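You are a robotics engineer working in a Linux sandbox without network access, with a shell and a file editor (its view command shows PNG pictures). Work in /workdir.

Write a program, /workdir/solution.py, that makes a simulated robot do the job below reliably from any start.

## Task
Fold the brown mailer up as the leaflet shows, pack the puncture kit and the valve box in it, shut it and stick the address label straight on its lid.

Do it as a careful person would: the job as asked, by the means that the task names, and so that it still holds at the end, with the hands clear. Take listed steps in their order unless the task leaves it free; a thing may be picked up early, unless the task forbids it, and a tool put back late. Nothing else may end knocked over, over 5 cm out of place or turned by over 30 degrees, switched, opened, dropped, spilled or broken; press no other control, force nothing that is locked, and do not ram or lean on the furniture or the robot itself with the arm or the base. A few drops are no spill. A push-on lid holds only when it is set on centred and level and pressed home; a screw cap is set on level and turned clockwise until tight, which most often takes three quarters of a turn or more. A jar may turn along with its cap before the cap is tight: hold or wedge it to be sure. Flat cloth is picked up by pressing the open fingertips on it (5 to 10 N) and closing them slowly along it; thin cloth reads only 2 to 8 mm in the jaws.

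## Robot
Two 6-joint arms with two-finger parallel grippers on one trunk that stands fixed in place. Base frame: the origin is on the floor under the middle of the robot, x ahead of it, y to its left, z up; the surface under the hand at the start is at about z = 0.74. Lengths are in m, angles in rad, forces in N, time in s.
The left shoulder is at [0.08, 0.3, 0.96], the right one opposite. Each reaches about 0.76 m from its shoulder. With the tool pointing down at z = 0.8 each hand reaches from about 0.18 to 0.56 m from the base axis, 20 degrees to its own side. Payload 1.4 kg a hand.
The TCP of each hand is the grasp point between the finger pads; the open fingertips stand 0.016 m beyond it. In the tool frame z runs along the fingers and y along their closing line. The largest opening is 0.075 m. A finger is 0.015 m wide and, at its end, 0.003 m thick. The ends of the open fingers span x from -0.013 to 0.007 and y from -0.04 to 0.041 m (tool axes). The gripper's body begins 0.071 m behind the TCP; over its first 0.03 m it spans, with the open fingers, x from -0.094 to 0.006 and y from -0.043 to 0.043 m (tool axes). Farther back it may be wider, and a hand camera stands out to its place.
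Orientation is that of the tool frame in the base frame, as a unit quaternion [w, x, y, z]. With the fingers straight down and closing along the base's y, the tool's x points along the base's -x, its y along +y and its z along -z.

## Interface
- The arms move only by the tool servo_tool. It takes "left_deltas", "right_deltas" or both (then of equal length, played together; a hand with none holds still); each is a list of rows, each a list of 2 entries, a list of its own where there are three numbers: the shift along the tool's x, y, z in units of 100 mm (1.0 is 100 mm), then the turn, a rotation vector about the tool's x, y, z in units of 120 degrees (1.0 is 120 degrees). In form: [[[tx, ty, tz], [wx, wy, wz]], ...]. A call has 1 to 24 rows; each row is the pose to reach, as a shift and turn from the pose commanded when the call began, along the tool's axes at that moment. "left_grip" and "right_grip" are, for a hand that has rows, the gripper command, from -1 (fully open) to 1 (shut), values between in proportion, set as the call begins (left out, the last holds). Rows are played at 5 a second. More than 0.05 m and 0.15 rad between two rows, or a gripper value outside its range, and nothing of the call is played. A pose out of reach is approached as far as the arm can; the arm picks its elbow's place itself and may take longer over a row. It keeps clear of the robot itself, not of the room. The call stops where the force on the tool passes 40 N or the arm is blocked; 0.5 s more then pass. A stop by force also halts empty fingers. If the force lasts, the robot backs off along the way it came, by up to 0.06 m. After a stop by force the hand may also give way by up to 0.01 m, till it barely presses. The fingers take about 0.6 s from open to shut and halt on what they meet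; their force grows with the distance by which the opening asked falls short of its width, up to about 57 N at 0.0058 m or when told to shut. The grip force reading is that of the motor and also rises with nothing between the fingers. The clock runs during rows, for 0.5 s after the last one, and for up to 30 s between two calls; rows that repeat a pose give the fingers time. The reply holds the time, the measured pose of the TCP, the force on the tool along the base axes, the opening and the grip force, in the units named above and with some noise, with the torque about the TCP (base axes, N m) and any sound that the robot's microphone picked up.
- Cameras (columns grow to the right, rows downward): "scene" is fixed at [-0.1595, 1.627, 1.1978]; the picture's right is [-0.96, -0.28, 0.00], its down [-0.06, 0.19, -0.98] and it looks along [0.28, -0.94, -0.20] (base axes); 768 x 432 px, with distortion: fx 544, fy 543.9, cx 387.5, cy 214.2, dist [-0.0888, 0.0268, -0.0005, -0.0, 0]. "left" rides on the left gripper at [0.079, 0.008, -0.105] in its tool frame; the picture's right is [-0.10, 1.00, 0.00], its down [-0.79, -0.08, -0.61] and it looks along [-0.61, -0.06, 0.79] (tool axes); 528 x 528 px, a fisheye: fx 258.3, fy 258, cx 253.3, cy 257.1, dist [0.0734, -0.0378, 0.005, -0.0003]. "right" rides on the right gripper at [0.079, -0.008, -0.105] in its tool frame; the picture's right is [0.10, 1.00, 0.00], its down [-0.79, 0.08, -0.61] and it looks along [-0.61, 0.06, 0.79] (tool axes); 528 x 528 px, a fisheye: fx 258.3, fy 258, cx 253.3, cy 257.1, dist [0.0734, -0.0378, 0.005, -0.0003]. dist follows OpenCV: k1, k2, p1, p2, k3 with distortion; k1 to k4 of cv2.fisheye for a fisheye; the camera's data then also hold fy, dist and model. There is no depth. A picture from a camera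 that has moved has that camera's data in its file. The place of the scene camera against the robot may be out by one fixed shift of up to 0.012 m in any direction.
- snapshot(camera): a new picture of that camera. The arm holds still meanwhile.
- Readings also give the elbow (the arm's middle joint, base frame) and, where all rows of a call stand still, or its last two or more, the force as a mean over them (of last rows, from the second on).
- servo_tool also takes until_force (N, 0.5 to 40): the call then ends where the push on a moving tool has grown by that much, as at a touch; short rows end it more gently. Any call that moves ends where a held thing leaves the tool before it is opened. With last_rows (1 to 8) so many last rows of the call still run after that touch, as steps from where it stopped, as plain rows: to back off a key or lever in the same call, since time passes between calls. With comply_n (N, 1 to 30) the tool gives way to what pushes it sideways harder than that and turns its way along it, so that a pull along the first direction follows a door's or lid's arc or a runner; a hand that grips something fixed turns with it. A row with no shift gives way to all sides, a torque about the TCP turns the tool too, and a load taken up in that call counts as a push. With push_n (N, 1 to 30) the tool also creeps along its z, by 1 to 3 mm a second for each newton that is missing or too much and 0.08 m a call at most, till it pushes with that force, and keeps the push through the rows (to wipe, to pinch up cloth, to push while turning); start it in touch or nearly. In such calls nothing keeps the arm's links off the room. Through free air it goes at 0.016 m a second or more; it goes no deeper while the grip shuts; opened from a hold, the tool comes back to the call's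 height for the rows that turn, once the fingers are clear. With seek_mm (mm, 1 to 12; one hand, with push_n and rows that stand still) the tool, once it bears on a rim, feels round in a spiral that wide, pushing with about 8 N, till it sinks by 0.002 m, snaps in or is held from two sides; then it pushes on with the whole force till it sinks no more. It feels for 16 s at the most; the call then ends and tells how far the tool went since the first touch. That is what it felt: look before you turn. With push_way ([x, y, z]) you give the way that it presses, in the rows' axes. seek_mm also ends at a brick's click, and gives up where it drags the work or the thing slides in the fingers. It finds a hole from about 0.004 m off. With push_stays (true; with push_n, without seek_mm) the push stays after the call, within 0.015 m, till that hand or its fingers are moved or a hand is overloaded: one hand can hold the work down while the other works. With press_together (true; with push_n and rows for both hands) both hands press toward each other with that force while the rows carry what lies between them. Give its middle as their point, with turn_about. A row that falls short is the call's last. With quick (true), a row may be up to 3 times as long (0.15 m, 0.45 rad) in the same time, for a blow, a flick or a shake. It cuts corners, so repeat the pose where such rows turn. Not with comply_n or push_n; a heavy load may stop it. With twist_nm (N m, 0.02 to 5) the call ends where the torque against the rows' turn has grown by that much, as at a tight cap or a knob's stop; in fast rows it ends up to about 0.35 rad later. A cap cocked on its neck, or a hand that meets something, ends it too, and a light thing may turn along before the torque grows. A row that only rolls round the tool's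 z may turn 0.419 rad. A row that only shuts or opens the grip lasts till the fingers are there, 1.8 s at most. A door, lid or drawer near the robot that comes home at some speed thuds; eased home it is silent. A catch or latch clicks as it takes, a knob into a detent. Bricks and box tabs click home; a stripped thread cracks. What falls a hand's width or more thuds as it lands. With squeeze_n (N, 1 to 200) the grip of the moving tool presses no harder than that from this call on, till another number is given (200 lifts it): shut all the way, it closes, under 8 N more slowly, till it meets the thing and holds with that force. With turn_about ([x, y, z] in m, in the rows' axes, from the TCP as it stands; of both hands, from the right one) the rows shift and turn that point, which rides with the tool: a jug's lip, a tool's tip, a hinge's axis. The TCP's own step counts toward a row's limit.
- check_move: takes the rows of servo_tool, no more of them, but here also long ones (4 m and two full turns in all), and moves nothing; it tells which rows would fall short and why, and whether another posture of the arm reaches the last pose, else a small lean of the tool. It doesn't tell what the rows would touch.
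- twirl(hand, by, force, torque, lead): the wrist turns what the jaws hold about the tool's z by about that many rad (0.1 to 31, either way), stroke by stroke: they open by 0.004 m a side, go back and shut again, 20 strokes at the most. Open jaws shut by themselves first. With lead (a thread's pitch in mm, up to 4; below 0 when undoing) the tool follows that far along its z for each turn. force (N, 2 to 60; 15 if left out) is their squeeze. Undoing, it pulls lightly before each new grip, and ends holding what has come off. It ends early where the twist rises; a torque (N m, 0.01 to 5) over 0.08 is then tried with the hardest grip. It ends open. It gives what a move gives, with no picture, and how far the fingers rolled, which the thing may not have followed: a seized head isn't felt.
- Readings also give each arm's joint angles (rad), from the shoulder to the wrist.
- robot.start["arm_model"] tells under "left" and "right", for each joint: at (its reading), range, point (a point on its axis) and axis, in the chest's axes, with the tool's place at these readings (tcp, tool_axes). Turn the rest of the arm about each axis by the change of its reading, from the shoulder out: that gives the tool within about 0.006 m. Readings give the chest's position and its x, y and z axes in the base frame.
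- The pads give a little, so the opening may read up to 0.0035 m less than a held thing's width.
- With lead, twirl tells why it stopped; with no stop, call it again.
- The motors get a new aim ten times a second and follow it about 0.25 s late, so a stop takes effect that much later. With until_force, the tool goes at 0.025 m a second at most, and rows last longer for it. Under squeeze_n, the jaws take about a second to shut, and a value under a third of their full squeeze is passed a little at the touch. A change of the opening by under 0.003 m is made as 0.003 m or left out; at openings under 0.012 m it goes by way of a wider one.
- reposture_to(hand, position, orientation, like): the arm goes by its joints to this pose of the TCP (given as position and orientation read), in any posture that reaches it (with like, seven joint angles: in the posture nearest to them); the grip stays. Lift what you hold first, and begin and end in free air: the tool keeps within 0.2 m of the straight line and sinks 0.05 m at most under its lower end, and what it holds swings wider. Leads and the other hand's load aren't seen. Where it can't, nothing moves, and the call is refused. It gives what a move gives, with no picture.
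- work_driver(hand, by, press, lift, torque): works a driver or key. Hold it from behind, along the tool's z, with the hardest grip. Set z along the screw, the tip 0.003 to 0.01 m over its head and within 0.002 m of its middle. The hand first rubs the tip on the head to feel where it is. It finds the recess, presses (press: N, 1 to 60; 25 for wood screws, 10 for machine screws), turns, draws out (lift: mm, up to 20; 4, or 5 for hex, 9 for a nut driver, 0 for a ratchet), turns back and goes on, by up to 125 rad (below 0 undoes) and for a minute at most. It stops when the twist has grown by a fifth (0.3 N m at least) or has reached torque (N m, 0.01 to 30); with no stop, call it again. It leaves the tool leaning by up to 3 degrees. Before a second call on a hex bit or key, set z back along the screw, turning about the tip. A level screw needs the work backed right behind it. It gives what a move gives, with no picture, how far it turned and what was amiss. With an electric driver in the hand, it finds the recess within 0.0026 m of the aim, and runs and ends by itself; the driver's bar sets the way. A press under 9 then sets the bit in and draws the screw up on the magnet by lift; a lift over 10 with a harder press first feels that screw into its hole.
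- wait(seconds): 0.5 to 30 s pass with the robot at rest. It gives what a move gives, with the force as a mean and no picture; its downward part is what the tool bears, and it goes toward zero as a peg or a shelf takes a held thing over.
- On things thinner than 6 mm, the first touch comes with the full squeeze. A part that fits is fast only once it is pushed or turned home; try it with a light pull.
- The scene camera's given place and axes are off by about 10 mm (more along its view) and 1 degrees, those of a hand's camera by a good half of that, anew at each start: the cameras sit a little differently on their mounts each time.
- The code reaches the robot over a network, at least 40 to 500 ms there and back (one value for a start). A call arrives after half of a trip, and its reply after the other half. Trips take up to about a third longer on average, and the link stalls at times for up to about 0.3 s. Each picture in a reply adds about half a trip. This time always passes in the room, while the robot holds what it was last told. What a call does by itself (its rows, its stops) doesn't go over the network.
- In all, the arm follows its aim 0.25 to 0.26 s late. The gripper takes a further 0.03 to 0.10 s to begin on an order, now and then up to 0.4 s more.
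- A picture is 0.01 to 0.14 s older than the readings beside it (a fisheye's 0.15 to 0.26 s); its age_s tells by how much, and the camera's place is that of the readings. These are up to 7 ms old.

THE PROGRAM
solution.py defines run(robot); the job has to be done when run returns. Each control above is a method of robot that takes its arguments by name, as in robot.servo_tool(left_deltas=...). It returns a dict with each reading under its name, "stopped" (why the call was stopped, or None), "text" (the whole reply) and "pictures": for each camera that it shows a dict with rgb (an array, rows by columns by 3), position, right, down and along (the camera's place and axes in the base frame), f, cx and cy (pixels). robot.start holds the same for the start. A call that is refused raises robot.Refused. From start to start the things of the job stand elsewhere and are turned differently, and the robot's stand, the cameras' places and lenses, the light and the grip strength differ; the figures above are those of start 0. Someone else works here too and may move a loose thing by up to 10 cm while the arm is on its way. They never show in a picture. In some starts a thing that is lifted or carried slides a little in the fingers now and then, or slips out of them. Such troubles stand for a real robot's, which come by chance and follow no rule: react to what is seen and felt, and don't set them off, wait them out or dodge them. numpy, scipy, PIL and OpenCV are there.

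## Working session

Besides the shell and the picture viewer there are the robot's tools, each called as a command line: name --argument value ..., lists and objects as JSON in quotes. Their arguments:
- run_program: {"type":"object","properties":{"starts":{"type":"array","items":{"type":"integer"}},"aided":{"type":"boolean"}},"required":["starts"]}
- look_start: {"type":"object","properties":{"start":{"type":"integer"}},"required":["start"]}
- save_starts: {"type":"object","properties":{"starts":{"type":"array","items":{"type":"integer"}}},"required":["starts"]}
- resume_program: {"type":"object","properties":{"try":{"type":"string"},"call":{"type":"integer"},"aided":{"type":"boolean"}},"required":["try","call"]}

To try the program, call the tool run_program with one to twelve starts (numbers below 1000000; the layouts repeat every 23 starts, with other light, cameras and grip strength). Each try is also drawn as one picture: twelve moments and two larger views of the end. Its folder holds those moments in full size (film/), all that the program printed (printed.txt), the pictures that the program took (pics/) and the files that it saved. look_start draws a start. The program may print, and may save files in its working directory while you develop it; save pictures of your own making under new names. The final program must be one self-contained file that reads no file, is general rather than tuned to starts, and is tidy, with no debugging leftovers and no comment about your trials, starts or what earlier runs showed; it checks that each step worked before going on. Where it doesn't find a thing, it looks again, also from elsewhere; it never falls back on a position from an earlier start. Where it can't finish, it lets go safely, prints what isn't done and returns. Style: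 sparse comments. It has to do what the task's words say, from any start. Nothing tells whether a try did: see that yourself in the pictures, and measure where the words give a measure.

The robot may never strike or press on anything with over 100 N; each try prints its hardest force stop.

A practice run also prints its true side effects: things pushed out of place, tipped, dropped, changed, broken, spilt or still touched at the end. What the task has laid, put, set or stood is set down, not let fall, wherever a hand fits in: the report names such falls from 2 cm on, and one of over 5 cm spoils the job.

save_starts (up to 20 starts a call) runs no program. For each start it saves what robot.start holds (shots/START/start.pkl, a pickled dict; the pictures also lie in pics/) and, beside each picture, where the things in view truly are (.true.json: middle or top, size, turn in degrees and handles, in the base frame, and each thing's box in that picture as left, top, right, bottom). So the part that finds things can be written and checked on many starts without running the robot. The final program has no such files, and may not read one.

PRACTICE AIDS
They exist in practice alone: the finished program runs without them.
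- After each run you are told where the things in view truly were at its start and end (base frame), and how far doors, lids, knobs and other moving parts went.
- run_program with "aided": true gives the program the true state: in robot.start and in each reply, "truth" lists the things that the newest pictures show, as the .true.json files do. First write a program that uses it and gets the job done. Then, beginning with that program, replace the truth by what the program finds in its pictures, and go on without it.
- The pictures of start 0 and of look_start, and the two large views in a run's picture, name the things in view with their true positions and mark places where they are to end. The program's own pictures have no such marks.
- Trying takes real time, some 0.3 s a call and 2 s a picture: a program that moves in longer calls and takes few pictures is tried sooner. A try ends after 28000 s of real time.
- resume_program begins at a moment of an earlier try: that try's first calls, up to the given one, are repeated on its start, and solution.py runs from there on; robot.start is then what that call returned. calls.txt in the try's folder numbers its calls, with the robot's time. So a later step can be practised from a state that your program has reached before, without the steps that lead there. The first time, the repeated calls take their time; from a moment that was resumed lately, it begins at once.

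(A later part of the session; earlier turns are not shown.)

```bash
cd /workdir/dev; sed -n 1,480p p5_steps.py
```

```text
# ---------------------------------------------------------------- the steps

class Side:
    """Poses for work at one side of the mailer: the jaws close along u, which runs outward; lengths in mm."""

    def __init__(self, out, flip, along, pitch):
        self.turn, self.flip, self.along, self.pitch = rz(rad(out)), flip, along, pitch

    def key(self, u, z, lean, gap=0, push=(0, 0), finger=1):
        """The end of the outer finger (or, with -1, the inner) at (u, z), the hand leaning outward."""
        R = self.turn @ tool(90 * self.flip, self.pitch, lean * self.flip)
        corner = R @ vec(6 * np.sign(self.pitch), -finger * self.flip * gap / 2, 0) * MM
        tip = self.turn @ vec(u, self.along, z) * MM - corner
        return Key(tip, R, gap * MM, wrench(self.turn @ vec(push[0], 0, push[1]), corner))


def sides(out, alongs, pitches=(-20, -10, 0, 10, 20, 30)):
    return [Side(out, *way) for way in product((1, -1), alongs, pitches)]


def slack(key):
    return key._replace(push=SLACK)


def with_parts(name):
    return [part for part in NAMES if MOVES_WITH[INDEX[part], INDEX[name]]]


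class Press(Hold):
    """A fingertip presses on the card."""

    def __init__(self, states, points, force, height=CARD, tilts=TILTS):
        ways = [stylus((*point, height), R, -force * UP) for point in points for R in tilts]
        keys = pick(stacked(ways), (slice(None), None))
        room = 2 * from_card(hand_balls(*keys[:3]), states, skip=3)[:, 0] - MM
        self.offer(ways, keys, states, np.minimum(room, 0.028 - 0.025 * (1 + keys.R[:, 0, 2, 2])), len(ways))

    def take(self, job, arm, seat):
        job.approach(arm, slack(seat)._replace(tip=seat.tip + 10 * MM * UP))
        job.follow(arm, [slack(seat), seat], 0.02)
        job.eyes.moved()

    def release(self, job, arm, seat):
        job.leave(arm, -0.03 * arm.aim[1][:, 2])


class Pinch(Hold):
    """A standing panel is pinched from above; if a wall is named, that is then brought to the angle."""

    def __init__(self, states, name, points, force=0, wall=None, angle=89, squeeze=22):
        self.name, self.wall, self.angle, self.force, self.squeeze = name, wall, angle, force, squeeze
        self.after = {wall: np.clip(angle, -2, 89)} if wall else {}
        ways, state = list(product(points, (1, -1), (-55, -45, -30, -15, 0, 15, 30, 45, 55))), states[0]
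        upright = self.stood(state, angle)
        keys = stacked([stacked([self.at(way, state, 40, 36), self.at(way, state, 0, 36), self.at(way, upright, press=force)]) for way in ways])
        centres = hand_balls(*keys[:3])
        room = np.minimum(from_card(centres[:, :2], [state], [name], skip=3).min(1), from_card(centres[:, 2], states[1:] + [upright], [name], skip=3))
        self.offer(ways, keys, [state, state, upright], 2 * room - 1e-4 * np.abs([way[2] for way in ways]), len(ways))

    def stood(self, state, angle):
        return bent(state, **{self.wall: angle}) if self.wall else state

    def at(self, way, state, off=0, gap=CARD, press=0, lift=0):
        (x, y), flip, pitch = way
        shape, along = local_shape(state), rz(rad(pitch)) @ vec(0, -np.sign(y), 0)
        R = shape.R[INDEX[self.name]] @ np.array([np.cross(flip * UP, along), flip * UP, along]).T
        return Key(shape.at(self.name, x, y + off * np.sign(y)) + (lift * MM - TABLE) * UP, R, gap * MM, wrench(-press * UP))

    def grip(self, job, arm, way):
        job.approach(arm, self.at(way, job.state, 40, 36))
        job.follow(arm, [self.at(way, job.state, 0, 36)], 0.04)
        job.body.settle(arm)
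        job.squeeze(arm, self.squeeze)
        job.eyes.moved(3 * MM, 3)

    def take(self, job, arm, way):
        self.grip(job, arm, way)
        if self.wall:
            angles = np.linspace(job.eyes.angle(self.wall), self.angle, 3)
            job.follow(arm, [self.at(way, self.stood(job.state, angle), press=3) for angle in angles], 0.03, 1)
            job.eyes.expect(3, **{self.wall: self.angle})
        else:
            job.follow(arm, [self.at(way, job.state, press=self.force)], 0.03, 1)

    def release(self, job, arm, way):
        job.follow(arm, [self.at(way, job.state)], 0.03, 1)
        job.unclasp(arm, 40)
        job.follow(arm, [self.at(way, job.state, 45, 40)], 0.05)
        job.eyes.expect(**{self.wall or self.name: None})
        job.eyes.moved(2 * MM, 1)

    def do(self, job, arm, way, seat):
        self.take(job, arm, way)
        job.dwell(2)
        self.release(job, arm, way)


def handle(states, force=0):
    return Pinch(states, "front", [(x, -88) for x in (-45, -25, 0, 25, 45)], force, "front")


def on_side_wall(states):
    return Press(states, list(product((-81, 81), (-35, 0, 35))), 14, TOP, TILTS[np.abs(TILTS[:, 0, 0]) < 0.5])


class Slide:
    """A fingertip of each hand bears on the flat card and takes it along a way."""
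    POINTS = {"base": [(x, y) for x in (-62, 62) for y in (-42, 42)], "back": [(-45, 90), (45, 90)],
              "lid": [(x, y) for x in (-50, 50) for y in (150, 212)],
              "outer_l": [(-115, -35), (-115, 35)], "outer_r": [(115, -35), (115, 35)]}
    LEANS = np.array([tool(*a) for a in product(range(-90, 91, 30), (-15, 0, 20, 35), (-25, 0, 25))])

    def __init__(self, room, state, poses):
        self.poses = poses
        flat = [name for name in self.POINTS if (np.abs(state[3:-1][MOVES_WITH[INDEX[name]][1:]]) < rad(10)).all()]
        points = vec(*[(*point, CARD) for name in flat for point in self.POINTS[name]])
        if state[2 + INDEX["lid"]] > rad(60):
            points = vec(*product((-68, 68), (-46, 46), [TOP]))
        some, found = poses[np.linspace(0, len(poses) - 1, 5).astype(int)], []
        for arm in room.body.arms:
            keys = self.keys(arm, points[:, None, None], self.LEANS[:, None], some)
            ease, _, centres = ease_at(room, arm, keys, some)
            ease = np.minimum(ease, 2 * room.on_table(centres[..., 0, :])).min(-1)
            ease = np.minimum(ease, 0.03) - 0.03 * (1 + self.LEANS[:, 2, 2])
            k = np.repeat(np.arange(len(points)), 12), np.argsort(-ease, 1)[:, :12].ravel()
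            card = 2 * from_card(hand_balls(keys.tip[k], keys.R[k], 0.0), [state], skip=3).min(-1) + 4 * MM
            found.append((points[k[0]], self.LEANS[k[1]], np.minimum(ease[k], card), centres[k]))
        left, right = found
        lever = norm(left[0][:, None] - right[0]) * MM
        score = np.minimum(np.minimum.outer(left[2], right[2]), (lever - 0.13) / 2)
        for j in np.argsort(-score.max(0)):
            score[:, j] = np.min([score[:, j]] + [apart(left[3][:, k], right[3][j, k]) for k in range(len(some))], 0)
        best = np.unravel_index(room.swayed(score).argmax(), score.shape)
        self.score, self.seats = score[best], [(hand[0][k], hand[1][k]) for hand, k in zip(found, best)]

    @staticmethod
    def keys(arm, point, lean, poses):
        """The hand keeps its bearing to the arm while the card turns under it."""
        reach = placed(Key(point * MM, DOWN, 0, 0), poses)[0] - foot(arm.side)
        return stylus(point, rz(np.arctan2(reach[..., 1], reach[..., 0]) - poses[..., 2]) @ lean, -9 * UP)

    def do(self, job):
        arms = job.body.arms
        # The hand that reaches farther across goes first.
        order = sorted(zip(arms, self.seats), key=lambda pair: pair[0].side * placed(self.keys(pair[0], *pair[1], job.state[:3]), job.state)[0][1])
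        job.park(order[1][0])
        for arm, seat in order:
            key = self.keys(arm, *seat, job.state[:3])
            job.approach(arm, slack(key)._replace(tip=key.tip + 10 * MM * UP))
        poses = self.poses + np.linspace(1, 0, len(self.poses))[:, None] * wrap(job.state[:3] - self.poses[0])
        tracks = {arm: placed(self.keys(arm, *seat, poses), poses) for arm, seat in zip(arms, self.seats)}

        def both(rows, lift, press, drag, speed):
            job.body.play({arm: [(tips[k] + lift * UP, R[k], wrench(drag * unit(np.gradient(tips, axis=0))[k] - press * UP)) for k in rows]
                           for arm, (tips, R) in tracks.items()}, speed)

        both([0], 0, 0, 0, 0.02)
        both([0], 0, 9, 0, 0.02)
        job.eyes.moved(8 * MM, 4, poses[-1])
        both(range(len(poses)), 0, 9, 4, 0.06)
        both([-1], 0, 0, 0, 0.03)
        both([-1], 0.02, 0, 0, 0.04)


class Carry:
    """The mailer is dragged along a way by its front wall."""

    def __init__(self, room, state, poses):
        self.poses, self.hold, self.score = poses, handle([state]), -np.inf
        some = poses[np.linspace(0, len(poses) - 1, 7).astype(int)]
        for arm in room.body.arms:
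            ease = np.min([self.hold.ease(room, arm, self.hold.keys, pose)[0].min(1) for pose in some], 0)
            ease = np.minimum(np.minimum(ease, self.hold.merit), 0.03) - 1e-4 * np.abs([way[0][0] for way in self.hold.ways])
            if ease.max() > self.score:
                self.score, self.arm, self.way = ease.max(), arm, self.hold.ways[ease.argmax()]

    def do(self, job):
        job.park(job.room.other(self.arm))
        self.hold.grip(job, self.arm, self.way)
        poses = self.poses + np.linspace(1, 0, len(self.poses))[:, None] * wrap(job.state[:3] - self.poses[0])
        key = self.hold.at(self.way, job.state, lift=5)
        job.eyes.moved(4 * MM, 3, poses[-1])
        job.body.play({self.arm: list(zip(*placed(key, poses)))}, 0.06)
        self.hold.release(job, self.arm, self.way)


class Prise(Step):
    """One fingertip stands on the card while the other, squeezing a flat panel's edge, swings it up till the crease sets."""
    name, hinge, length = "front", 61.5, 55
    spots = [(0.4, 0.04, -55), (0.4, 0.02, -130), (0.38, 0.15, -45), (0.37, 0.14, -145), (0.48, 0.05, 5), (0.48, 0.05, 35),
             (0.48, 0.04, 150), (0.48, 0.04, 178)]

    def __init__(self, state, angle):
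        self.angle, self.after = angle, {"front": spring_back(angle)}
        self.rest = max(0, deg(state[2 + INDEX["front"]]))
        ways = sides(-90, (-60, -35, 35, 60), (-10, 0, 10, 20))
        keys = stacked([stacked(self.path(way)[3::2] + self.path(way)[-1:]) for way in ways])
        room = 8 * MM + 2 * from_card(hand_balls(*keys[:3]), [state], with_parts("front"), skip=6).min(-1)
        self.offer(ways, keys, [state] * 5, np.minimum(room, ENOUGH) - 1e-4 * np.abs([way.pitch for way in ways]))

    def path(self, way):
        foot = vec(self.hinge + self.length * np.cos(rad(self.rest)) - 70, CARD)
        key = partial(way.key, lean=2.4, gap=75, finger=-1)
        drop = self.length * np.sin(rad(self.rest))
        keys = [key(foot[0], 13 + drop), key(*foot), key(*foot)._replace(push=wrench(-10 * UP)), key(*foot, push=(0, -28))]
        keys[-1].push[1] *= 0.75
        for angle in np.linspace(self.rest, self.angle, 7):
            span = vec(self.hinge, 0) + self.length * polar(angle) - foot
            lean = np.arcsin(drop / norm(span)) - np.arctan2(span[1], span[0])
            keys.append(way.key(*foot, deg(lean), np.sqrt(span @ span - drop ** 2), (-6, -28), -1))
        return keys

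    def do(self, job, arm, way, seat):
        keys = self.path(way)
        job.approach(arm, keys[0])
        job.follow(arm, keys[1:4], 0.02)
        job.follow(arm, keys[3:4], 0.02, 1, squeeze_n=16, rest=6)
        for part in (keys[4:7], keys[7:9], keys[9:]):
            job.follow(arm, part, 0.01, 1)
        job.follow(arm, [keys[-1]._replace(push=keys[-1].push / 3)], 0.02, -1, squeeze_n=200)
        job.leave(arm)


def finger_skin():
    """Points on a finger, from the end of its gripping face; y runs toward its back."""
    up = np.arange(0, 57, 2.0)
    back, thick = np.interp(up, (0, 22, 36, 56), (5, 16, 27, 56)), np.interp(up, (0, 16, 32, 56), (3, 5.5, 10, 20))
    return np.vstack([np.c_[x, y, -up] for x, share in ((6 + 0 * up, 1), (3 - back / 2, 1), (-back, 0.6)) for y in (0 * up, share * thick)]) * MM


SKIN = finger_skin()


def spring_back(angle):
    return 0.6 * (angle - 12)


def strain(ease):
    return np.exp(-np.maximum(ease, -0.05) / 0.006)


def easiest_paths(ease, turning):
    """For each tilt at the middle key: the cost of the easiest run of tilts through all keys, and that run."""
    cost, middle = strain(ease), ease.shape[1] // 2
    total, runs = cost[:, middle].copy(), [np.arange(len(ease))]
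    for columns in (range(middle), range(ease.shape[1] - 1, middle, -1)):
        so_far, came = 0, []
        for k in columns:
            options = so_far + cost[:, k] + (turning[k].T if k < middle else turning[k - 1])
            came.append(options.argmin(1))
            so_far = options.min(1)
        total += so_far
        runs.reverse()
        for step in came[::-1]:
            runs.append(step[runs[-1]])
    return total, np.transpose(runs)


class Fold(Step):
    """A fingertip pushes a panel round its crease from behind. A route lists (angle, x, y, force), with places on the flat blank."""

    def __init__(self, state, name, touched, routes, seats, press, gap=0.0, dwell=6):
        self.name, self.touched, self.gap, self.dwell, self.angle = name, touched, gap, dwell, routes[0][-1][0]
        self.angles = np.linspace(deg(state[2 + INDEX[name]]), self.angle, 8)
        self.states = [self.bent(state, angle) for angle in self.angles]
        usable = np.abs(TILTS[:, 2, 1]) > (0.3 if gap else -1)
        turns, self.tilts = TURNS[usable][:, usable], TILTS[usable]
        self.turning = np.where(turns < rad(37), 0.08 * turns, 1e6)
        # Till it yields again, a crease that has been bent before takes less force.
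        share = np.minimum((self.angles - self.angles[0] + 16) / (0.54 * abs(self.angles[0]) + 16), 1)
        marks = [[np.interp(self.angles, *np.transpose(route)[[0, k]]) for k in (1, 2, 3)] for route in routes]
        self.routes = [self.follow(np.c_[x, y, share * force]) for x, y, force in marks]
        self.hold, self.after = self.holder(seats, press), {name: max(spring_back(self.angles[-1]) + 5, self.angles[0])}

    def holder(self, seats, press):
        return Press(self.states, seats, press)

    def bent(self, state, angle):
        return bent(state, **{self.name: angle})

    def leading(self, state, lead):
        return 1 + lead

    def touch(self, shape, point, normal):
        """Where the pushing finger's end is when it bears on the card at or beside the point, and by how much it leads the rest."""
        R = self.tilts
        lower = -np.sign(R[:, 2, 1] + 1e-9)[:, None] * R[..., 1]
        skin = SKIN[:, :1] * R[:, None, :, 0] + SKIN[:, 1:2] * lower[:, None] + SKIN[:, 2:] * R[:, None, :, 2]
        if not self.gap:
            skin = np.concatenate([skin, skin - 2 * SKIN[:, 1:2] * lower[:, None]], 1)
        upper = np.resize(SKIN[:, 2], skin.shape[1]) < -0.02
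        end, lead, some = np.tile(point, (len(R), 1)), np.zeros(len(R)), np.arange(len(R))
        for share in (0.8, 0.8, 0.8, 1):
            depth = np.full(skin[some].shape[:2], -0.03)
            for k in map(INDEX.get, self.touched):
                local = (end[some, None] + skin[some] - shape.t[k]) @ shape.R[k]
                depth = np.maximum(depth, np.where(beyond_outline(k, local[..., :2]) < 0, local[..., 2] + CARD / 2 * MM, -1))
            sunk = np.maximum(depth.max(1), -6 * MM)
            end[some] -= sunk[:, None] * normal
            lead[some] = depth[:, ~upper].max(1) - depth[:, upper].max(1)
            lack = np.maximum(TABLE - end[some, 2] - skin[some, :, 2].min(1), 0)
            end[some] += (share * lack / R[some, 2, 2])[:, None] * R[some, :, 2]
            some = some[lack > 0]
        return end, lower, lead

    def follow(self, marks):
        """For each tilt of the hand: keys that just touch the card, how well they do, and the way in."""
        R, keys, merit, gap = self.tilts, [], [], np.full(len(self.tilts), self.gap)
        for state, (x, y, force) in zip(self.states, marks):
            shape = local_shape(state)
            k = min(map(INDEX.get, self.touched), key=lambda k: beyond_outline(k, vec(x, y) * MM))
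            point, normal = shape.at(NAMES[k], x, y), shape.R[k][:, 2]
            end, lower, lead = self.touch(shape, point, normal)
            tip = end - self.gap / 2 * lower - TABLE * UP
            slant = np.minimum(R[..., 2] @ normal, 0)
            push = force * (1 + slant ** 2)[:, None] * unit(normal - slant[:, None] * R[..., 2])
            keys.append(Key(tip, R, gap, np.stack([push, np.cross(self.gap / 2 * lower, push)], 1)))
            centres = hand_balls(tip, R, gap)
            body = card_distance(shape, centres[:, FINGERS:] + TABLE * UP) - RADII[FINGERS:centres.shape[1]]
            overlap = -beyond_outline(k, ((end - shape.t[k]) @ shape.R[k])[:, :2])
            merit.append(np.min([8 * MM + 2 * from_card(centres, [state], self.touched, skip=3), 4 * MM + 2 * body.min(1),
                                 0.1 * (slant + 0.95), 8 * MM + 3 * overlap,
                                 0.05 + (end - point) @ normal, self.leading(state, lead)], 0))
            if len(keys) == 1:
                away = tip - 0.012 * (R[..., 2] + normal)
                away[:, 2] = np.maximum(away[:, 2], np.minimum(tip[:, 2] + 8 * MM, 0.025))
        sweeps = np.array([self.sweep(keys[k:k + 2], merit[k:k + 2], self.states[k:k + 2]) for k in range(len(keys) - 1)])
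        return Key(*(np.swapaxes(a, 0, 1) for a in stacked(keys))), np.transpose(merit), away, sweeps

    def sweep(self, keys, merit, states):
        """For each pair of tilts at two keys: the room that the hand has on its way from one to the other."""
        room, shape = np.full(self.turning.shape, 0.05), local_shape(np.mean(states, 0))
        i, j = np.nonzero((self.turning < 1) & (merit[0][:, None] > 0) & (merit[1] > 0))
        a, b = (hand_balls(*key[:3]) + TABLE * UP for key in keys)
        radii = RADII[:a.shape[1]]
        near = [card_distance(shape, centres, self.touched) - radii for centres in (a, b)]
        pair, ball = np.nonzero((near[0][i] + near[1][j] < norm(a[i] - b[j]) + 0.01) & (norm(a[i] - b[j]) > 0.025))
        for t in (0.25, 0.5, 0.75):
            distance = card_distance(shape, (1 - t) * a[i[pair], ball] + t * b[j[pair], ball], self.touched) - radii[ball]
            np.minimum.at(room, (i[pair], j[pair]), 8 * MM + 2 * distance)
        return room

    def candidates(self, room, arm, pose):
        found, columns = [], np.arange(len(self.states))
        for keys, merit, away, sweeps in self.routes:
            ease, centres = self.ease(room, arm, keys, pose)
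            ease = np.minimum(ease, merit)
            outside = ease_at(room, arm, slack(pick(keys, (slice(None), 0)))._replace(tip=away), pose)[0]
            ease[:, 0] = np.minimum(ease[:, 0], outside + 8 * MM)
            cost, runs = easiest_paths(np.minimum(ease, 0.03), self.turning + strain(sweeps))
            for run in runs[np.argsort(cost)[:8]]:
                least = min(ease[run, columns].min(), sweeps[columns[:-1], run[:-1], run[1:]].min())
                found.append((min(least, ENOUGH) + 0.2 * least - 5e-4 * self.turning[run[1:], run[:-1]].sum() / 0.08,
                              arm, (pick(keys, (run, columns)), away[run[0]]), centres[run, columns]))
        return found

    def do(self, job, arm, way, seat):
        keys = [pick(way[0], k) for k in range(len(self.states))]
        outside = slack(keys[0])._replace(tip=way[1])
        low = self.gap and keys[0].tip[2] < 0.02
        job.approach(arm, outside)
        if low:
            job.follow(arm, [outside._replace(tip=np.r_[outside.tip[:2], keys[0].tip[2]], push=wrench(-UP))], 0.02)
        job.follow(arm, [keys[0]._replace(push=keys[0].push / 2 - wrench(2 * UP * low))], 0.02)
        job.bear(arm, keys[1:] + keys[-1:])
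        job.dwell(self.dwell)
        job.eyes.expect(12, **self.after)
        job.follow(arm, [slack(key) for key, angle in zip(keys, self.angles) if angle > spring_back(self.angles[-1]) - 20][::-1], 0.08)
        job.leave(arm, -0.04 * arm.aim[1][:, 2])


class Front(Fold):
    spots = Prise.spots

    def __init__(self, state, angle):
        routes = [[(0, x, -108, 4), (60, x, -106, 4.5), (angle, x, -103, 5)] for x in (-35, 35)]
        super().__init__(state, "front", with_parts("front"), routes, list(product((-45, -20, 0, 20, 45), (10, 35))), 24, 0.03, 4)

    def leading(self, state, lead):
        """While the wall is low, the finger has to point in under it."""
        return 0.05 * self.tilts[:, 1, 2] + (state[2 + INDEX["front"]] + state[-1] > rad(50))


class Tilt(Fold):
    """With the back wall held down, the base is swung up: that opens the way to get behind the wall."""
    spots, leading = Prise.spots, Front.leading

    def __init__(self, state, angle):
        routes = [[(0, x, -108, 1.5), (30, x, -106, 1.5), (angle, x, -100, 1.5)] for x in (-35, 35)]
        super().__init__(state, "back", with_parts("front"), routes, list(product((-50, -25, 0, 25, 50), (88, 98))), 20, 0.03, 4)
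        self.after["rock"] = self.after["back"]

    def bent(self, state, angle):
        return bent(state, back=angle, rock=angle)


class Flatten(Step):
    """A mailer that has come to rest on its back wall is tipped back onto its base."""
    name, after, need = "rock", {"rock": 0}, 0.008

    def __init__(self, state):
        states = [bent(state, rock=share * deg(state[-1])) for share in (1, 1, 0.5, 0)]
        ways = list(product(product((-50, 0, 50), (0, 25)), TILTS[TILTS[:, 2, 2] < -0.8]))
        shapes = list(map(local_shape, states))
        keys = stacked([stacked([stylus((shape.at("base", *point, off) - TABLE * UP) / MM, R) for shape, off in zip(shapes, (18, 2, 2, 3))])
                        for point, R in ways])
        centres = hand_balls(*keys[:3])
        room = np.min([from_card(centres[:, k], [s], skip=3) for k, s in enumerate(states)], 0)
        self.offer([pick(keys, k) for k in range(len(ways))], keys, states, 2 * room, 200)

    def do(self, job, arm, way, seat):
        job.approach(arm, pick(way, 0))
        job.follow(arm, [pick(way, k) for k in (1, 2, 3)], 0.03)
        job.leave(arm)


class Back(Fold):
    need, spots = 0.009, Prise.spots

    def __init__(self, state, angle):
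        routes = [[(30, s * 90, 168, 1.5), (60, s * 80, 160, 1.5), (95, s * 45, 155, 1.7), (122, s * 15, 124, 3.5), (140, s * 5, 94, 7), (angle, s * 5, 92, 9)]
                  for s in (-1, 1)]
        super().__init__(state, "back", ["back", "lid", "wing_l", "wing_r"], routes, list(product((-125, -112, 112, 125), (-30, -12))), 17, dwell=20)
        # So far over, the ears bear on the side walls and bend back.
        self.after.update(back_ear_l=-25, back_ear_r=-25)


class Ear(Fold):
    """An ear is pushed low down and with the very fingertip, or its wall would bend instead."""
    need = 0.014

    def __init__(self, state, name, angle):
        self.wall = NAMES[PARENT[INDEX[name]]]
        x, y = 123 * (1 if name.endswith("_r") else -1), 75 * (1 if self.wall == "back" else -1)
        route = [(0, x, y, 1), (80, x, 1.05 * y, 1.3), (angle, x, y, 1.5)]
        super().__init__(state, name, [name], [route], list(product((-45, -20, 0, 20, 45), (-30, 0, 25))), 12, dwell=3)
        self.after[self.wall] = deg(self.states[-1][2 + INDEX[self.wall]])

    def bent(self, state, angle):
        return bent(state, **{self.name: angle, self.wall: deg(state[2 + INDEX[self.wall]]) - 6 * np.sin(rad(min(angle, 90)))})

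    def leading(self, state, lead):
        return np.maximum(0.012 + 2 * lead, 0.009 + 0.2 * lead) + 0.04 * np.sin(state[2 + INDEX[self.name]]) ** 4


class Wing(Fold):
    """A lid wing is pushed round while the other hand pinches the tuck flap."""
    spots = [(0.36, 0.03, -92)]

    def __init__(self, state, name, angle):
        s = 1 if name.endswith("_r") else -1
        super().__init__(state, name, [name], [[(0, s * 106, y, 2.5), (angle, s * 108, y, 3)] for y in (190, 205)], [(s * 25, 250), (s * 45, 250)], 6, dwell=8)

    def holder(self, seats, press):
        return Pinch(self.states[:1], "tuck", seats, press, squeeze=30)


class Roll(Step):
    """The side is swung up by its end; with the jaws astride it, the inner wall is turned down and pinched home."""
    # Outer, top and inner crease angles; the hand's lean; the jaws' gap; the force.
    RISE = ((5, 6, 5, 42, 0, 1), (14, 16, 10, 42, 0, 2), (30, 23, 11, 42, 10, 2), (50, 21, 9, 42, 30, 2), (70, 18, 7, 42, 50, 2),
            (90, 18, 7, 42, 66, 3), (92, 36, 13, 38, 68, 4))
    OVER = ((91, 61, 13, 24, 66, 4), (90, 80, 23, 14, 58, 4), (90, 91, 42, 7, 47, 4), (90, 92, 58, 2, 35, 4), (90, 92, 70, 0, 26, 3))
    spots = [(0.42, 0.04, -90), (0.42, 0.16, -90), (0.38, 0.275, -68), (0.47, 0.18, -60)]

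    def __init__(self, state, end):
        self.name, parts = "inner" + end, [name + end for name in ("outer", "top", "inner")]
        self.rest = [deg(state[2 + INDEX[part]]) for part in parts]
        self.flat, self.sprung, marks = self.rest[0] < 9, sum(self.rest) > 120, np.array(self.RISE + self.OVER)
        self.marks = marks[marks[:, :3].sum(1) > (250 if sum(self.rest) > 250 else 200 if self.sprung else sum(self.rest) + 5)]
        self.first = (*self.rest, *(np.interp(sum(self.rest), marks[:, :3].sum(1), marks[:, k]) for k in (3, 4)), 0)
        ways, some = sides(0 if end == "_r" else 180, (-15, -5, 5), range(-30, 41, 10)), self.marks[::-2]
        keys = stacked([stacked(self.under(way)[1:2] + [self.at(way, *mark) for mark in some]) for way in ways])
        room = 8 * MM + 2 * from_card(hand_balls(*keys[:3]), [state], parts + ["front_ear" + end, "back_ear" + end], skip=6).min(-1)
        states = [bent(state, front=90, **dict(zip(parts, mark))) for mark in (self.rest, *some)]
        self.offer(ways, keys, states, np.minimum(room, ENOUGH) - 1e-4 * np.abs([way.pitch for way in ways]))
        self.hold, self.after = handle([state] + states, 12), dict.fromkeys(parts, 88)
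```

```bash
cd /workdir/dev; cat p3_room.py; cat p6_survey.py | sed -n 60,136p
```

```text
# ---------------------------------------------------------------- keeping clear

# Balls (x, y, z, radius) in mm from the fingertip, in the tool's axes.
FINGER_BALLS = vec((0, 2, -4, 4), (0, 3, -15, 6), (-10, 3, -22, 6), (-2, 6, -32, 8), (-20, 5, -36, 7), (-4, 10, -50, 10),
                   (-22, 9, -52, 9), (-40, 6, -50, 8), (-6, 13, -72, 13), (-30, 13, -72, 13), (-55, 10, -70, 11),
                   (-72, 8, -72, 9), (-87, 6, -76, 7))
BODY_BALLS = vec(*[(x, y, -102, 16) for x in (-79, -56, -32, -9) for y in (-28, 0, 28)],
                 (0, 0, -141, 11), (30, 0, -139, 13), (60, 0, -137, 14), (91, 0, -135, 22),
                 (-44, 0, -135, 29), (-44, 0, -160, 29), (-44, 0, -185, 29))
RADII = np.r_[FINGER_BALLS[:, 3], FINGER_BALLS[:, 3], BODY_BALLS[:, 3], 31, 31, 30, 40, [38] * 5, 50, 30, 20] * MM
FINGERS = 2 * len(FINGER_BALLS)
LINK = np.arange(len(RADII)) >= FINGERS + len(BODY_BALLS) - 4
# The robot keeps its own links farther apart than it does its hands.
KEEP_OFF = np.r_[0.009 * LINK[:-3], 0.02, 0.025, 0.03]
WIDE = 0.075


def hand_balls(tip, R, gap):
    finger = FINGER_BALLS[:, :3] * MM
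    local = np.vstack([finger, finger * vec(1, -1, 1), BODY_BALLS[:, :3] * MM])
    local = local + np.multiply.outer(gap, np.outer(np.repeat([0.5, -0.5, 0], [len(finger)] * 2 + [len(BODY_BALLS)]), (0, 1, 0)))
    return tip[..., None, :] + local @ np.swapaxes(R, -1, -2)


def balls(side, q, gap):
    """Centres of the balls that cover a hand and its forearm."""
    points, axes, R = chain(side, q)
    shoulder, elbow, knuckle, wrist = (points[..., k, None, :] for k in (1, 2, 3, 4))
    motor = wrist + side * axes[..., 4, None, :] * vec([0.04], [0.068]) + 0.1 * (knuckle - wrist)
    bow = np.cross(axes[..., 2, None, :], elbow - knuckle) * vec(0, 0.03, 0.06, 0.06, 0.06, 0.04, 0)[:, None]
    return np.concatenate([hand_balls(points[..., 5, :] + R @ HAND, R, gap), motor, (wrist + knuckle) / 2,
                           knuckle + (elbow - knuckle) * np.linspace(0, 1, 7)[:, None] + bow,
                           elbow + (shoulder - elbow) * vec([0.25], [0.5])], -2)


class Block:
    """An upright box."""

    def __init__(self, x, y, yaw, size, floor=TABLE):
        self.centre, self.yaw, self.half = vec(x, y, floor + size[2] / 2), yaw, vec(*size) / 2

    def distance(self, points):
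        return norm(np.maximum(np.abs((points - self.centre) @ rz(self.yaw)) - self.half, 0))

    @property
    def pose(self):
        return np.r_[self.centre[:2], self.yaw]

    def silhouette(self, eye):
        """Points on the outline as seen from eye, in the block's axes, and the way that each edge runs."""
        facing = (eye - self.centre) @ rz(self.yaw) * vec([1], [-1]) > self.half
        points, ways = [], []
        for k, a, b in product(range(3), (0, 1), (0, 1)):
            i, j = (k + 1) % 3, (k + 2) % 3
            if facing[a, i] != facing[b, j]:
                for t in np.linspace(-0.85, 0.85, int(self.half[k] / (2 * MM))):
                    points.append(np.roll((t, 1 - 2 * a, 1 - 2 * b), k) * self.half)
                    ways.append(np.eye(3)[k])
        return np.array(points), np.array(ways)

    def trace(self, view, image, least, reaches=(26, 16, 10, 6, 4, 3), height_sd=1.5 * MM):
        """Move the block so that its outline lies where the image falls off. Gives the share of it that matches."""
        start = np.r_[self.centre, self.yaw]
        x, info = start.copy(), np.diag(vec(0.03, 0.03, height_sd, 0.5) ** -2)
        for reach in reaches:
            local, ways = self.silhouette(view.p)

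            def pixels(x, ahead=0):
                return view.project(x[:3] + (local + ahead * ways) @ rz(-x[3]))

            normal = unit((pixels(x, MM) - pixels(x)) @ rz(1.571)[:2, :2])
            normal *= np.sign(((pixels(x) - view.project(x[:3])) * normal).sum(1))[:, None]
            steps = np.arange(-reach - 2, reach + 2.1, 0.5)
            line = view.sample(image, pixels(x)[:, None] + normal[:, None] * steps[None, :, None])
            score = (line[:, 1:-5] - line[:, 5:-1]) / 2 + (line[:, :-6] - line[:, 6:]) / 2
            offset, height = peak(score * np.exp(-0.5 * (steps[3:-3] / (1.5 * reach)) ** 2), steps[3:-3])
            target = pixels(x) + normal * offset[:, None]
            seen = view.inside(pixels(x))
            for _ in range(3):
                error = ((pixels(x) - target) * normal).sum(1)
                J = np.transpose([((pixels(x + d) - target) * normal).sum(1) - error for d in np.eye(4) * 1e-5]) / 1e-5
                weight = seen * (height > least) / (1 + (4 * error / reach) ** 2) / (reach / 2) ** 2
                x -= np.linalg.solve(info + J.T @ (J * weight[:, None]), info @ (x - start) + J.T @ (weight * error))
            self.centre, self.yaw = x[:3].copy(), x[3]
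        return np.sum(seen & (height > least) & (np.abs(error) < 1 + 1.2 * MM * norm(J[:, :3]))) / max(seen.sum(), 0.7 * len(seen))

    def outline(self, inset=0):
        corners = vec((1, 1, 0), (-1, 1, 0), (-1, -1, 0), (1, -1, 0)) * (self.half - inset)
        edges = [np.linspace(a, b, int(norm(b - a) / 0.015) + 2) for a, b in zip(corners, np.roll(corners, 1, 0))]
        return self.centre + np.vstack(edges) @ rz(-self.yaw)

    def frame(self):
        return np.vstack([self.outline() + level * self.half * UP for level in (-1, 0, 1)])


SHELF = Block(0, 0, 0, (0.3, 0.84, 0.063), 0.83)
SHELF_MARGIN = 0.024


def card_distance(shape, points, without=()):
    best = np.full(points.shape[:-1], np.inf)
    for k, name in enumerate(NAMES):
        if name not in without:
            local = (points - shape.t[k]) @ shape.R[k]
            best = np.minimum(best, np.hypot(np.maximum(beyond_outline(k, local[..., :2]), 0), local[..., 2]))
    return best - CARD / 2 * MM


def apart(a, b):
    """Least room between two arms' balls; b may hold several poses."""
    pad = RADII + KEEP_OFF
    b = b.reshape(-1, 3)
    squares = (a * a).sum(-1)[..., None] + (b * b).sum(-1) - 2 * a @ b.T
    return (np.sqrt(np.maximum(squares, 0)) - pad[:, None] - np.resize(pad, len(b))).min((-1, -2))


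class Room:
    """What the arms must stay clear of, and ways round it."""
    # By what share chance may sway the choice among plans, so that one that has failed isn't made again.
    whim, chance = 0, np.random.default_rng(0)

    def __init__(self, body, eyes):
        self.body, self.eyes = body, eyes
        self.blocks = {}
        self.table = Block(0.5, 0, 0, (0.7, 1, 0))

    def without(self, *names):
        room = copy(self)
        room.blocks = {name: block for name, block in self.blocks.items() if name not in names}
        return room

    def swayed(self, scores):
        return scores - np.maximum(scores, 0) * self.whim * self.chance.random(np.shape(scores))

    def on_table(self, points):
        """How far the points are inside the table's edge."""
        return (self.table.half - np.abs((points - self.table.centre) @ rz(self.table.yaw)))[..., :2].min(-1)

    def set_off(self, view, hide=True):
        """Mark where the view has bare table behind the mailer, and what other things may hide."""
        view.backdrop = np.zeros_like(view.clear)
        cv2.fillPoly(view.backdrop, [np.int32(view.project(self.table.outline(0.015)))], 1)
        for name, block in [("shelf", SHELF), *self.blocks.items()]:
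            view.paint(view.clear if hide and name in ("shelf", "feeder") else view.backdrop, block.frame())
        return view

    def other(self, arm):
        return self.body.arms[arm.side > 0]

    def standing(self, arm):
        return balls(arm.side, np.array([inverse(arm.side, *pose) for pose in (arm.aim, arm.command)]), arm.gap)

    def free(self, centres):
        """Room between the balls and everything but the mailer, the other arm and, for fingers, the table."""
        room = SHELF.distance(centres) - SHELF_MARGIN
        room[..., FINGERS:] = np.minimum(room, centres[..., 2] - TABLE)[..., FINGERS:]
        room[..., 0] = np.minimum(room[..., 0], self.on_table(centres[..., 0, :]) + 0.02 + 10 * np.maximum(centres[..., 0, 2] - TABLE - 8 * MM, 0))
        for block in self.blocks.values():
            room = np.minimum(room, block.distance(centres))
        return (room - RADII).min(-1)

    def clearance(self, arm, q, gap):
        centres, shapes = balls(arm.side, q, gap), self.eyes.shapes
        near = np.min([centres[..., 2] - TABLE] + [card_distance(shape, centres) for shape in shapes], 0) - RADII
        room = [near.min(-1), self.free(centres), apart(centres, self.standing(self.other(arm)))]
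        if arm.cargo is not None:
            tip, R = forward(arm.side, q)
            points = tip[..., None, :] + arm.cargo @ np.swapaxes(R, -1, -2)
            room += [card_distance(shapes[0], points).min(-1)] + [block.distance(points).min(-1) for block in self.blocks.values()]
        return np.min(room, 0)

    def home(self, arm):
        return vec(0.27, 0.34 * arm.side, 0.97), DOWN

    def route(self, arm, goal, gap, margin=0.018, detours=0):
        """Joint angles along a short way to the goal that keeps clear; it may be tight only near its ends."""
        side, poses = arm.side, [arm.aim, goal, self.home(arm)]
        for (tip, R), length in product(poses[:2], (0.03, 0.07, 0.13, 0.22)):
            back = unit((foot(side) - tip) * vec(1, 1, 0))
            for way in (UP, -R[:, 2], unit(UP + back), unit(UP - self.eyes.shape.R[0][:, 1]), unit(vec(0, side, 0.4)), unit(UP - back)):
                poses.append((tip + length * way, R))
            poses.append((tip + length * UP + 0.3 * length * back, tool(deg(np.arctan2(-back[1], -back[0])), 25)))
        nodes = np.array([inverse(side, *pose) for pose in poses])
        if detours:
            more = nodes[self.chance.integers(2, size=400)] + self.chance.normal(size=(400, 6)) * self.chance.uniform(0.05, 0.45, (400, 1))
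            nodes = np.vstack([nodes, more[self.clearance(arm, more, gap) > margin][:detours]])
        nodes = np.vstack([nodes[:2], nodes[2:][leeway(nodes[2:]) > 0.03]])
        ends = balls(side, nodes[:2], gap)
        tight = self.clearance(arm, nodes[:2], gap) - 1.5 * MM
        marks = balls(side, nodes, gap)[:, [0, FINGERS - 1, FINGERS + 15, -12]]
        lengths = norm(marks[:, None] - marks[None]).max(-1) + 0.02 * norm(nodes[:, None] - nodes[None])

        def steps(i, j):
            return nodes[i] + np.linspace(0, 1, int(lengths[i, j] / 0.008) + 2)[1:, None] * (nodes[j] - nodes[i])

        def lack(i, j):
            q = steps(i, j)
            gone = norm(balls(side, q, gap)[:, None, :FINGERS] - ends[None, :, :FINGERS]).max(-1)
            needed = np.minimum(margin, (tight + 0.12 * gone).min(1))
            return max(0, (needed - self.clearance(arm, q, gap)).max())

        queue, reached = [(0, 0, False, [0])], set()
        while True:
            _, cost, checked, way = heappop(queue)
            if way[-1] in reached:
                continue
            if not checked and len(way) > 1:
                cost += 100 * lack(*way[-2:])
                heappush(queue, (cost + lengths[way[-1], 1], cost, True, way))
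                continue
            if way[-1] == 1:
                log("   route", way, "cost %.2f" % cost, "tight", tight * 1e3, "DETOUR" * bool(detours))  # DEV
                legs = list(zip(way, way[1:]))
                if not detours and max(lack(*leg) for leg in legs) > 0.008:
                    return self.route(arm, goal, gap, margin, 40)
                return np.vstack([steps(*leg) for leg in legs])
            reached.add(way[-1])
            for j in set(range(len(nodes))) - reached:
                onward = cost + lengths[way[-1], j] + 0.02
                heappush(queue, (onward + lengths[j, 1], onward, False, way + [j]))

    def go(self, arm, tip, R, gap=None, speed=0.14):
        """Take the hand to a pose through free air, opening it to gap once it is clear of things."""
        def roomy(q):
            return np.minimum(self.clearance(arm, q, arm.gap), self.clearance(arm, q, gap)) > 0.014

        if gap is not None and abs(gap - arm.gap) > 4 * MM and not roomy(inverse(arm.side, *arm.aim)):
            way = self.route(arm, self.home(arm), arm.gap)
            self.body.play({arm: list(zip(*forward(arm.side, way[:roomy(way).argmax() + 1])))}, speed)
        way = self.route(arm, (tip, R), arm.gap if gap is None else gap)
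        self.body.play({arm: list(zip(*forward(arm.side, way)))}, speed, None if gap is None else {arm: 1 - 2 * gap / WIDE})
def find_box(views, name, table):
    """The box from the view that shows it best; glare may leave no more of its colour than an outline."""
    size, best = BOXES[name][0], (0, None)
    for view in views:
        colour = box_colour(view, name)
        pixels = np.argwhere(colour > 0.12)[:, ::-1]
        points = view.on_level(pixels, TABLE + size[2] / 2)
        keep = view.inside(pixels) & (table.distance(points) < 0.02)
        pixels, points, mask = pixels[keep], points[keep], np.zeros(colour.shape, np.uint8)
        mask[pixels[:, 1], pixels[:, 0]] = 1
        parts = cv2.connectedComponents(cv2.dilate(mask, np.ones((5, 5))))[1][pixels[:, 1], pixels[:, 0]]
        for part in np.flatnonzero(np.bincount(parts) > 40):
            centre, sides, angle = cv2.minAreaRect(np.float32(points[parts == part, :2]))
            if 0.7 * size[0] < max(sides) < 1.7 * size[0] and 0.6 * size[1] < min(sides) < 2 * size[1]:
                block = Block(*centre, rad(angle + 90 * (sides[1] > sides[0])), size)
                share = block.trace(view, colour, 0.05, (10, 6, 4, 3))
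                merit = (share - 0.57) / norm(block.centre - view.p) ** 2
                if merit > best[0]:
                    best = merit, block
    log("  box", name, best[0])  # DEV
    return best[1]


def find_label(views, table):
    glow = mosaic(views, [view.glow - np.median(view.glow) for view in views], TABLE + FEEDER).filled(0)
    score, pose = search(glow, [rectangle(0.076, 0.114)], [rectangle(0.116, 0.114, 0.026)], np.arange(-165, -14, 5),
                         table.distance(MAP + TABLE * UP) < 0.03)[0]
    log("  label", score)  # DEV
    return Block(*pose, (0.076, 0.114, 0), TABLE + FEEDER) if score > 0.45 else None


def label_on_lid(views, state):
    """The label's place (mm) and turn in the mailer's frame, if the views show it on the lid."""
    best = 0.5, None
    for view in views:
        label = Block(*state[:2] + Label.ACROSS * MM * polar(deg(state[2])), state[2], (0.076, 0.114, 0), TABLE + TOP * MM)
        share = label.trace(view, 1 - view.card, 0.3)
        inner = view.project(label.outline(0.008))
        log("  on lid", share, rz(-state[2])[:2, :2] @ (label.centre[:2] - state[:2]) / MM, deg(label.yaw - state[2]))  # DEV
        if share > best[0] and np.median(view.sample(view.card, inner)) < 0.4:
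            best = share, np.r_[rz(-state[2])[:2, :2] @ (label.centre[:2] - state[:2]) / MM, label.yaw - state[2]]
    return best[1]


def biggest(cells):
    _, parts, stats, _ = cv2.connectedComponentsWithStats(np.uint8(cells), connectivity=4)
    return (parts == 1 + stats[1:, cv2.CC_STAT_AREA].argmax()) if len(stats) > 1 else parts > 0


def find_table(views, shape):
    """The table, and the leaflet that stands on it."""
    apart_from = card_distance(shape, MAP + TABLE * UP)
    colour = [np.maximum(view.card / 4, np.abs(view.red) - 0.05) for view in views]
    grey = (mosaic(views, colour, TABLE).filled(1) < 0.04) & (MAP[..., 0] > 0.15)
    top = biggest(cv2.morphologyEx(np.uint8(grey), cv2.MORPH_OPEN, np.ones((9, 9))) | (apart_from < 0.012))
    points = MAP[top & grey]

    def bounds(yaw, points, share):
        return np.percentile((points @ rz(yaw))[:, :2], (share, 100 - share), 0)

    def block(yaw, low, high, height, floor):
        return Block(*rz(yaw)[:2, :2] @ (low + high) / 2, yaw, (*high - low, height), floor)

    yaw = min(rad(np.arange(-30, 31)), key=lambda yaw: np.diff(bounds(yaw, points, 0.5), axis=0).prod())
    table = block(yaw, *bounds(yaw, points, 0.5), 0, TABLE)
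    hidden = biggest(cv2.morphologyEx(np.uint8(~top & (table.distance(MAP + TABLE * UP) < MM)), cv2.MORPH_OPEN, np.ones((17, 17))))
    if not hidden.any():
        return table, None
    points = MAP[hidden]

    def foot_at(yaw):
        depth = points @ rz(yaw)[:, 0]
        return points[depth < depth.min() + 0.025]

    yaw = max(rad(np.arange(-40, 41, 2)), key=lambda yaw: len(foot_at(yaw)))
    low, high = bounds(yaw, foot_at(yaw), 0)
    return table, block(yaw, low, high + (0.15, 0), 0.28, TABLE)
```

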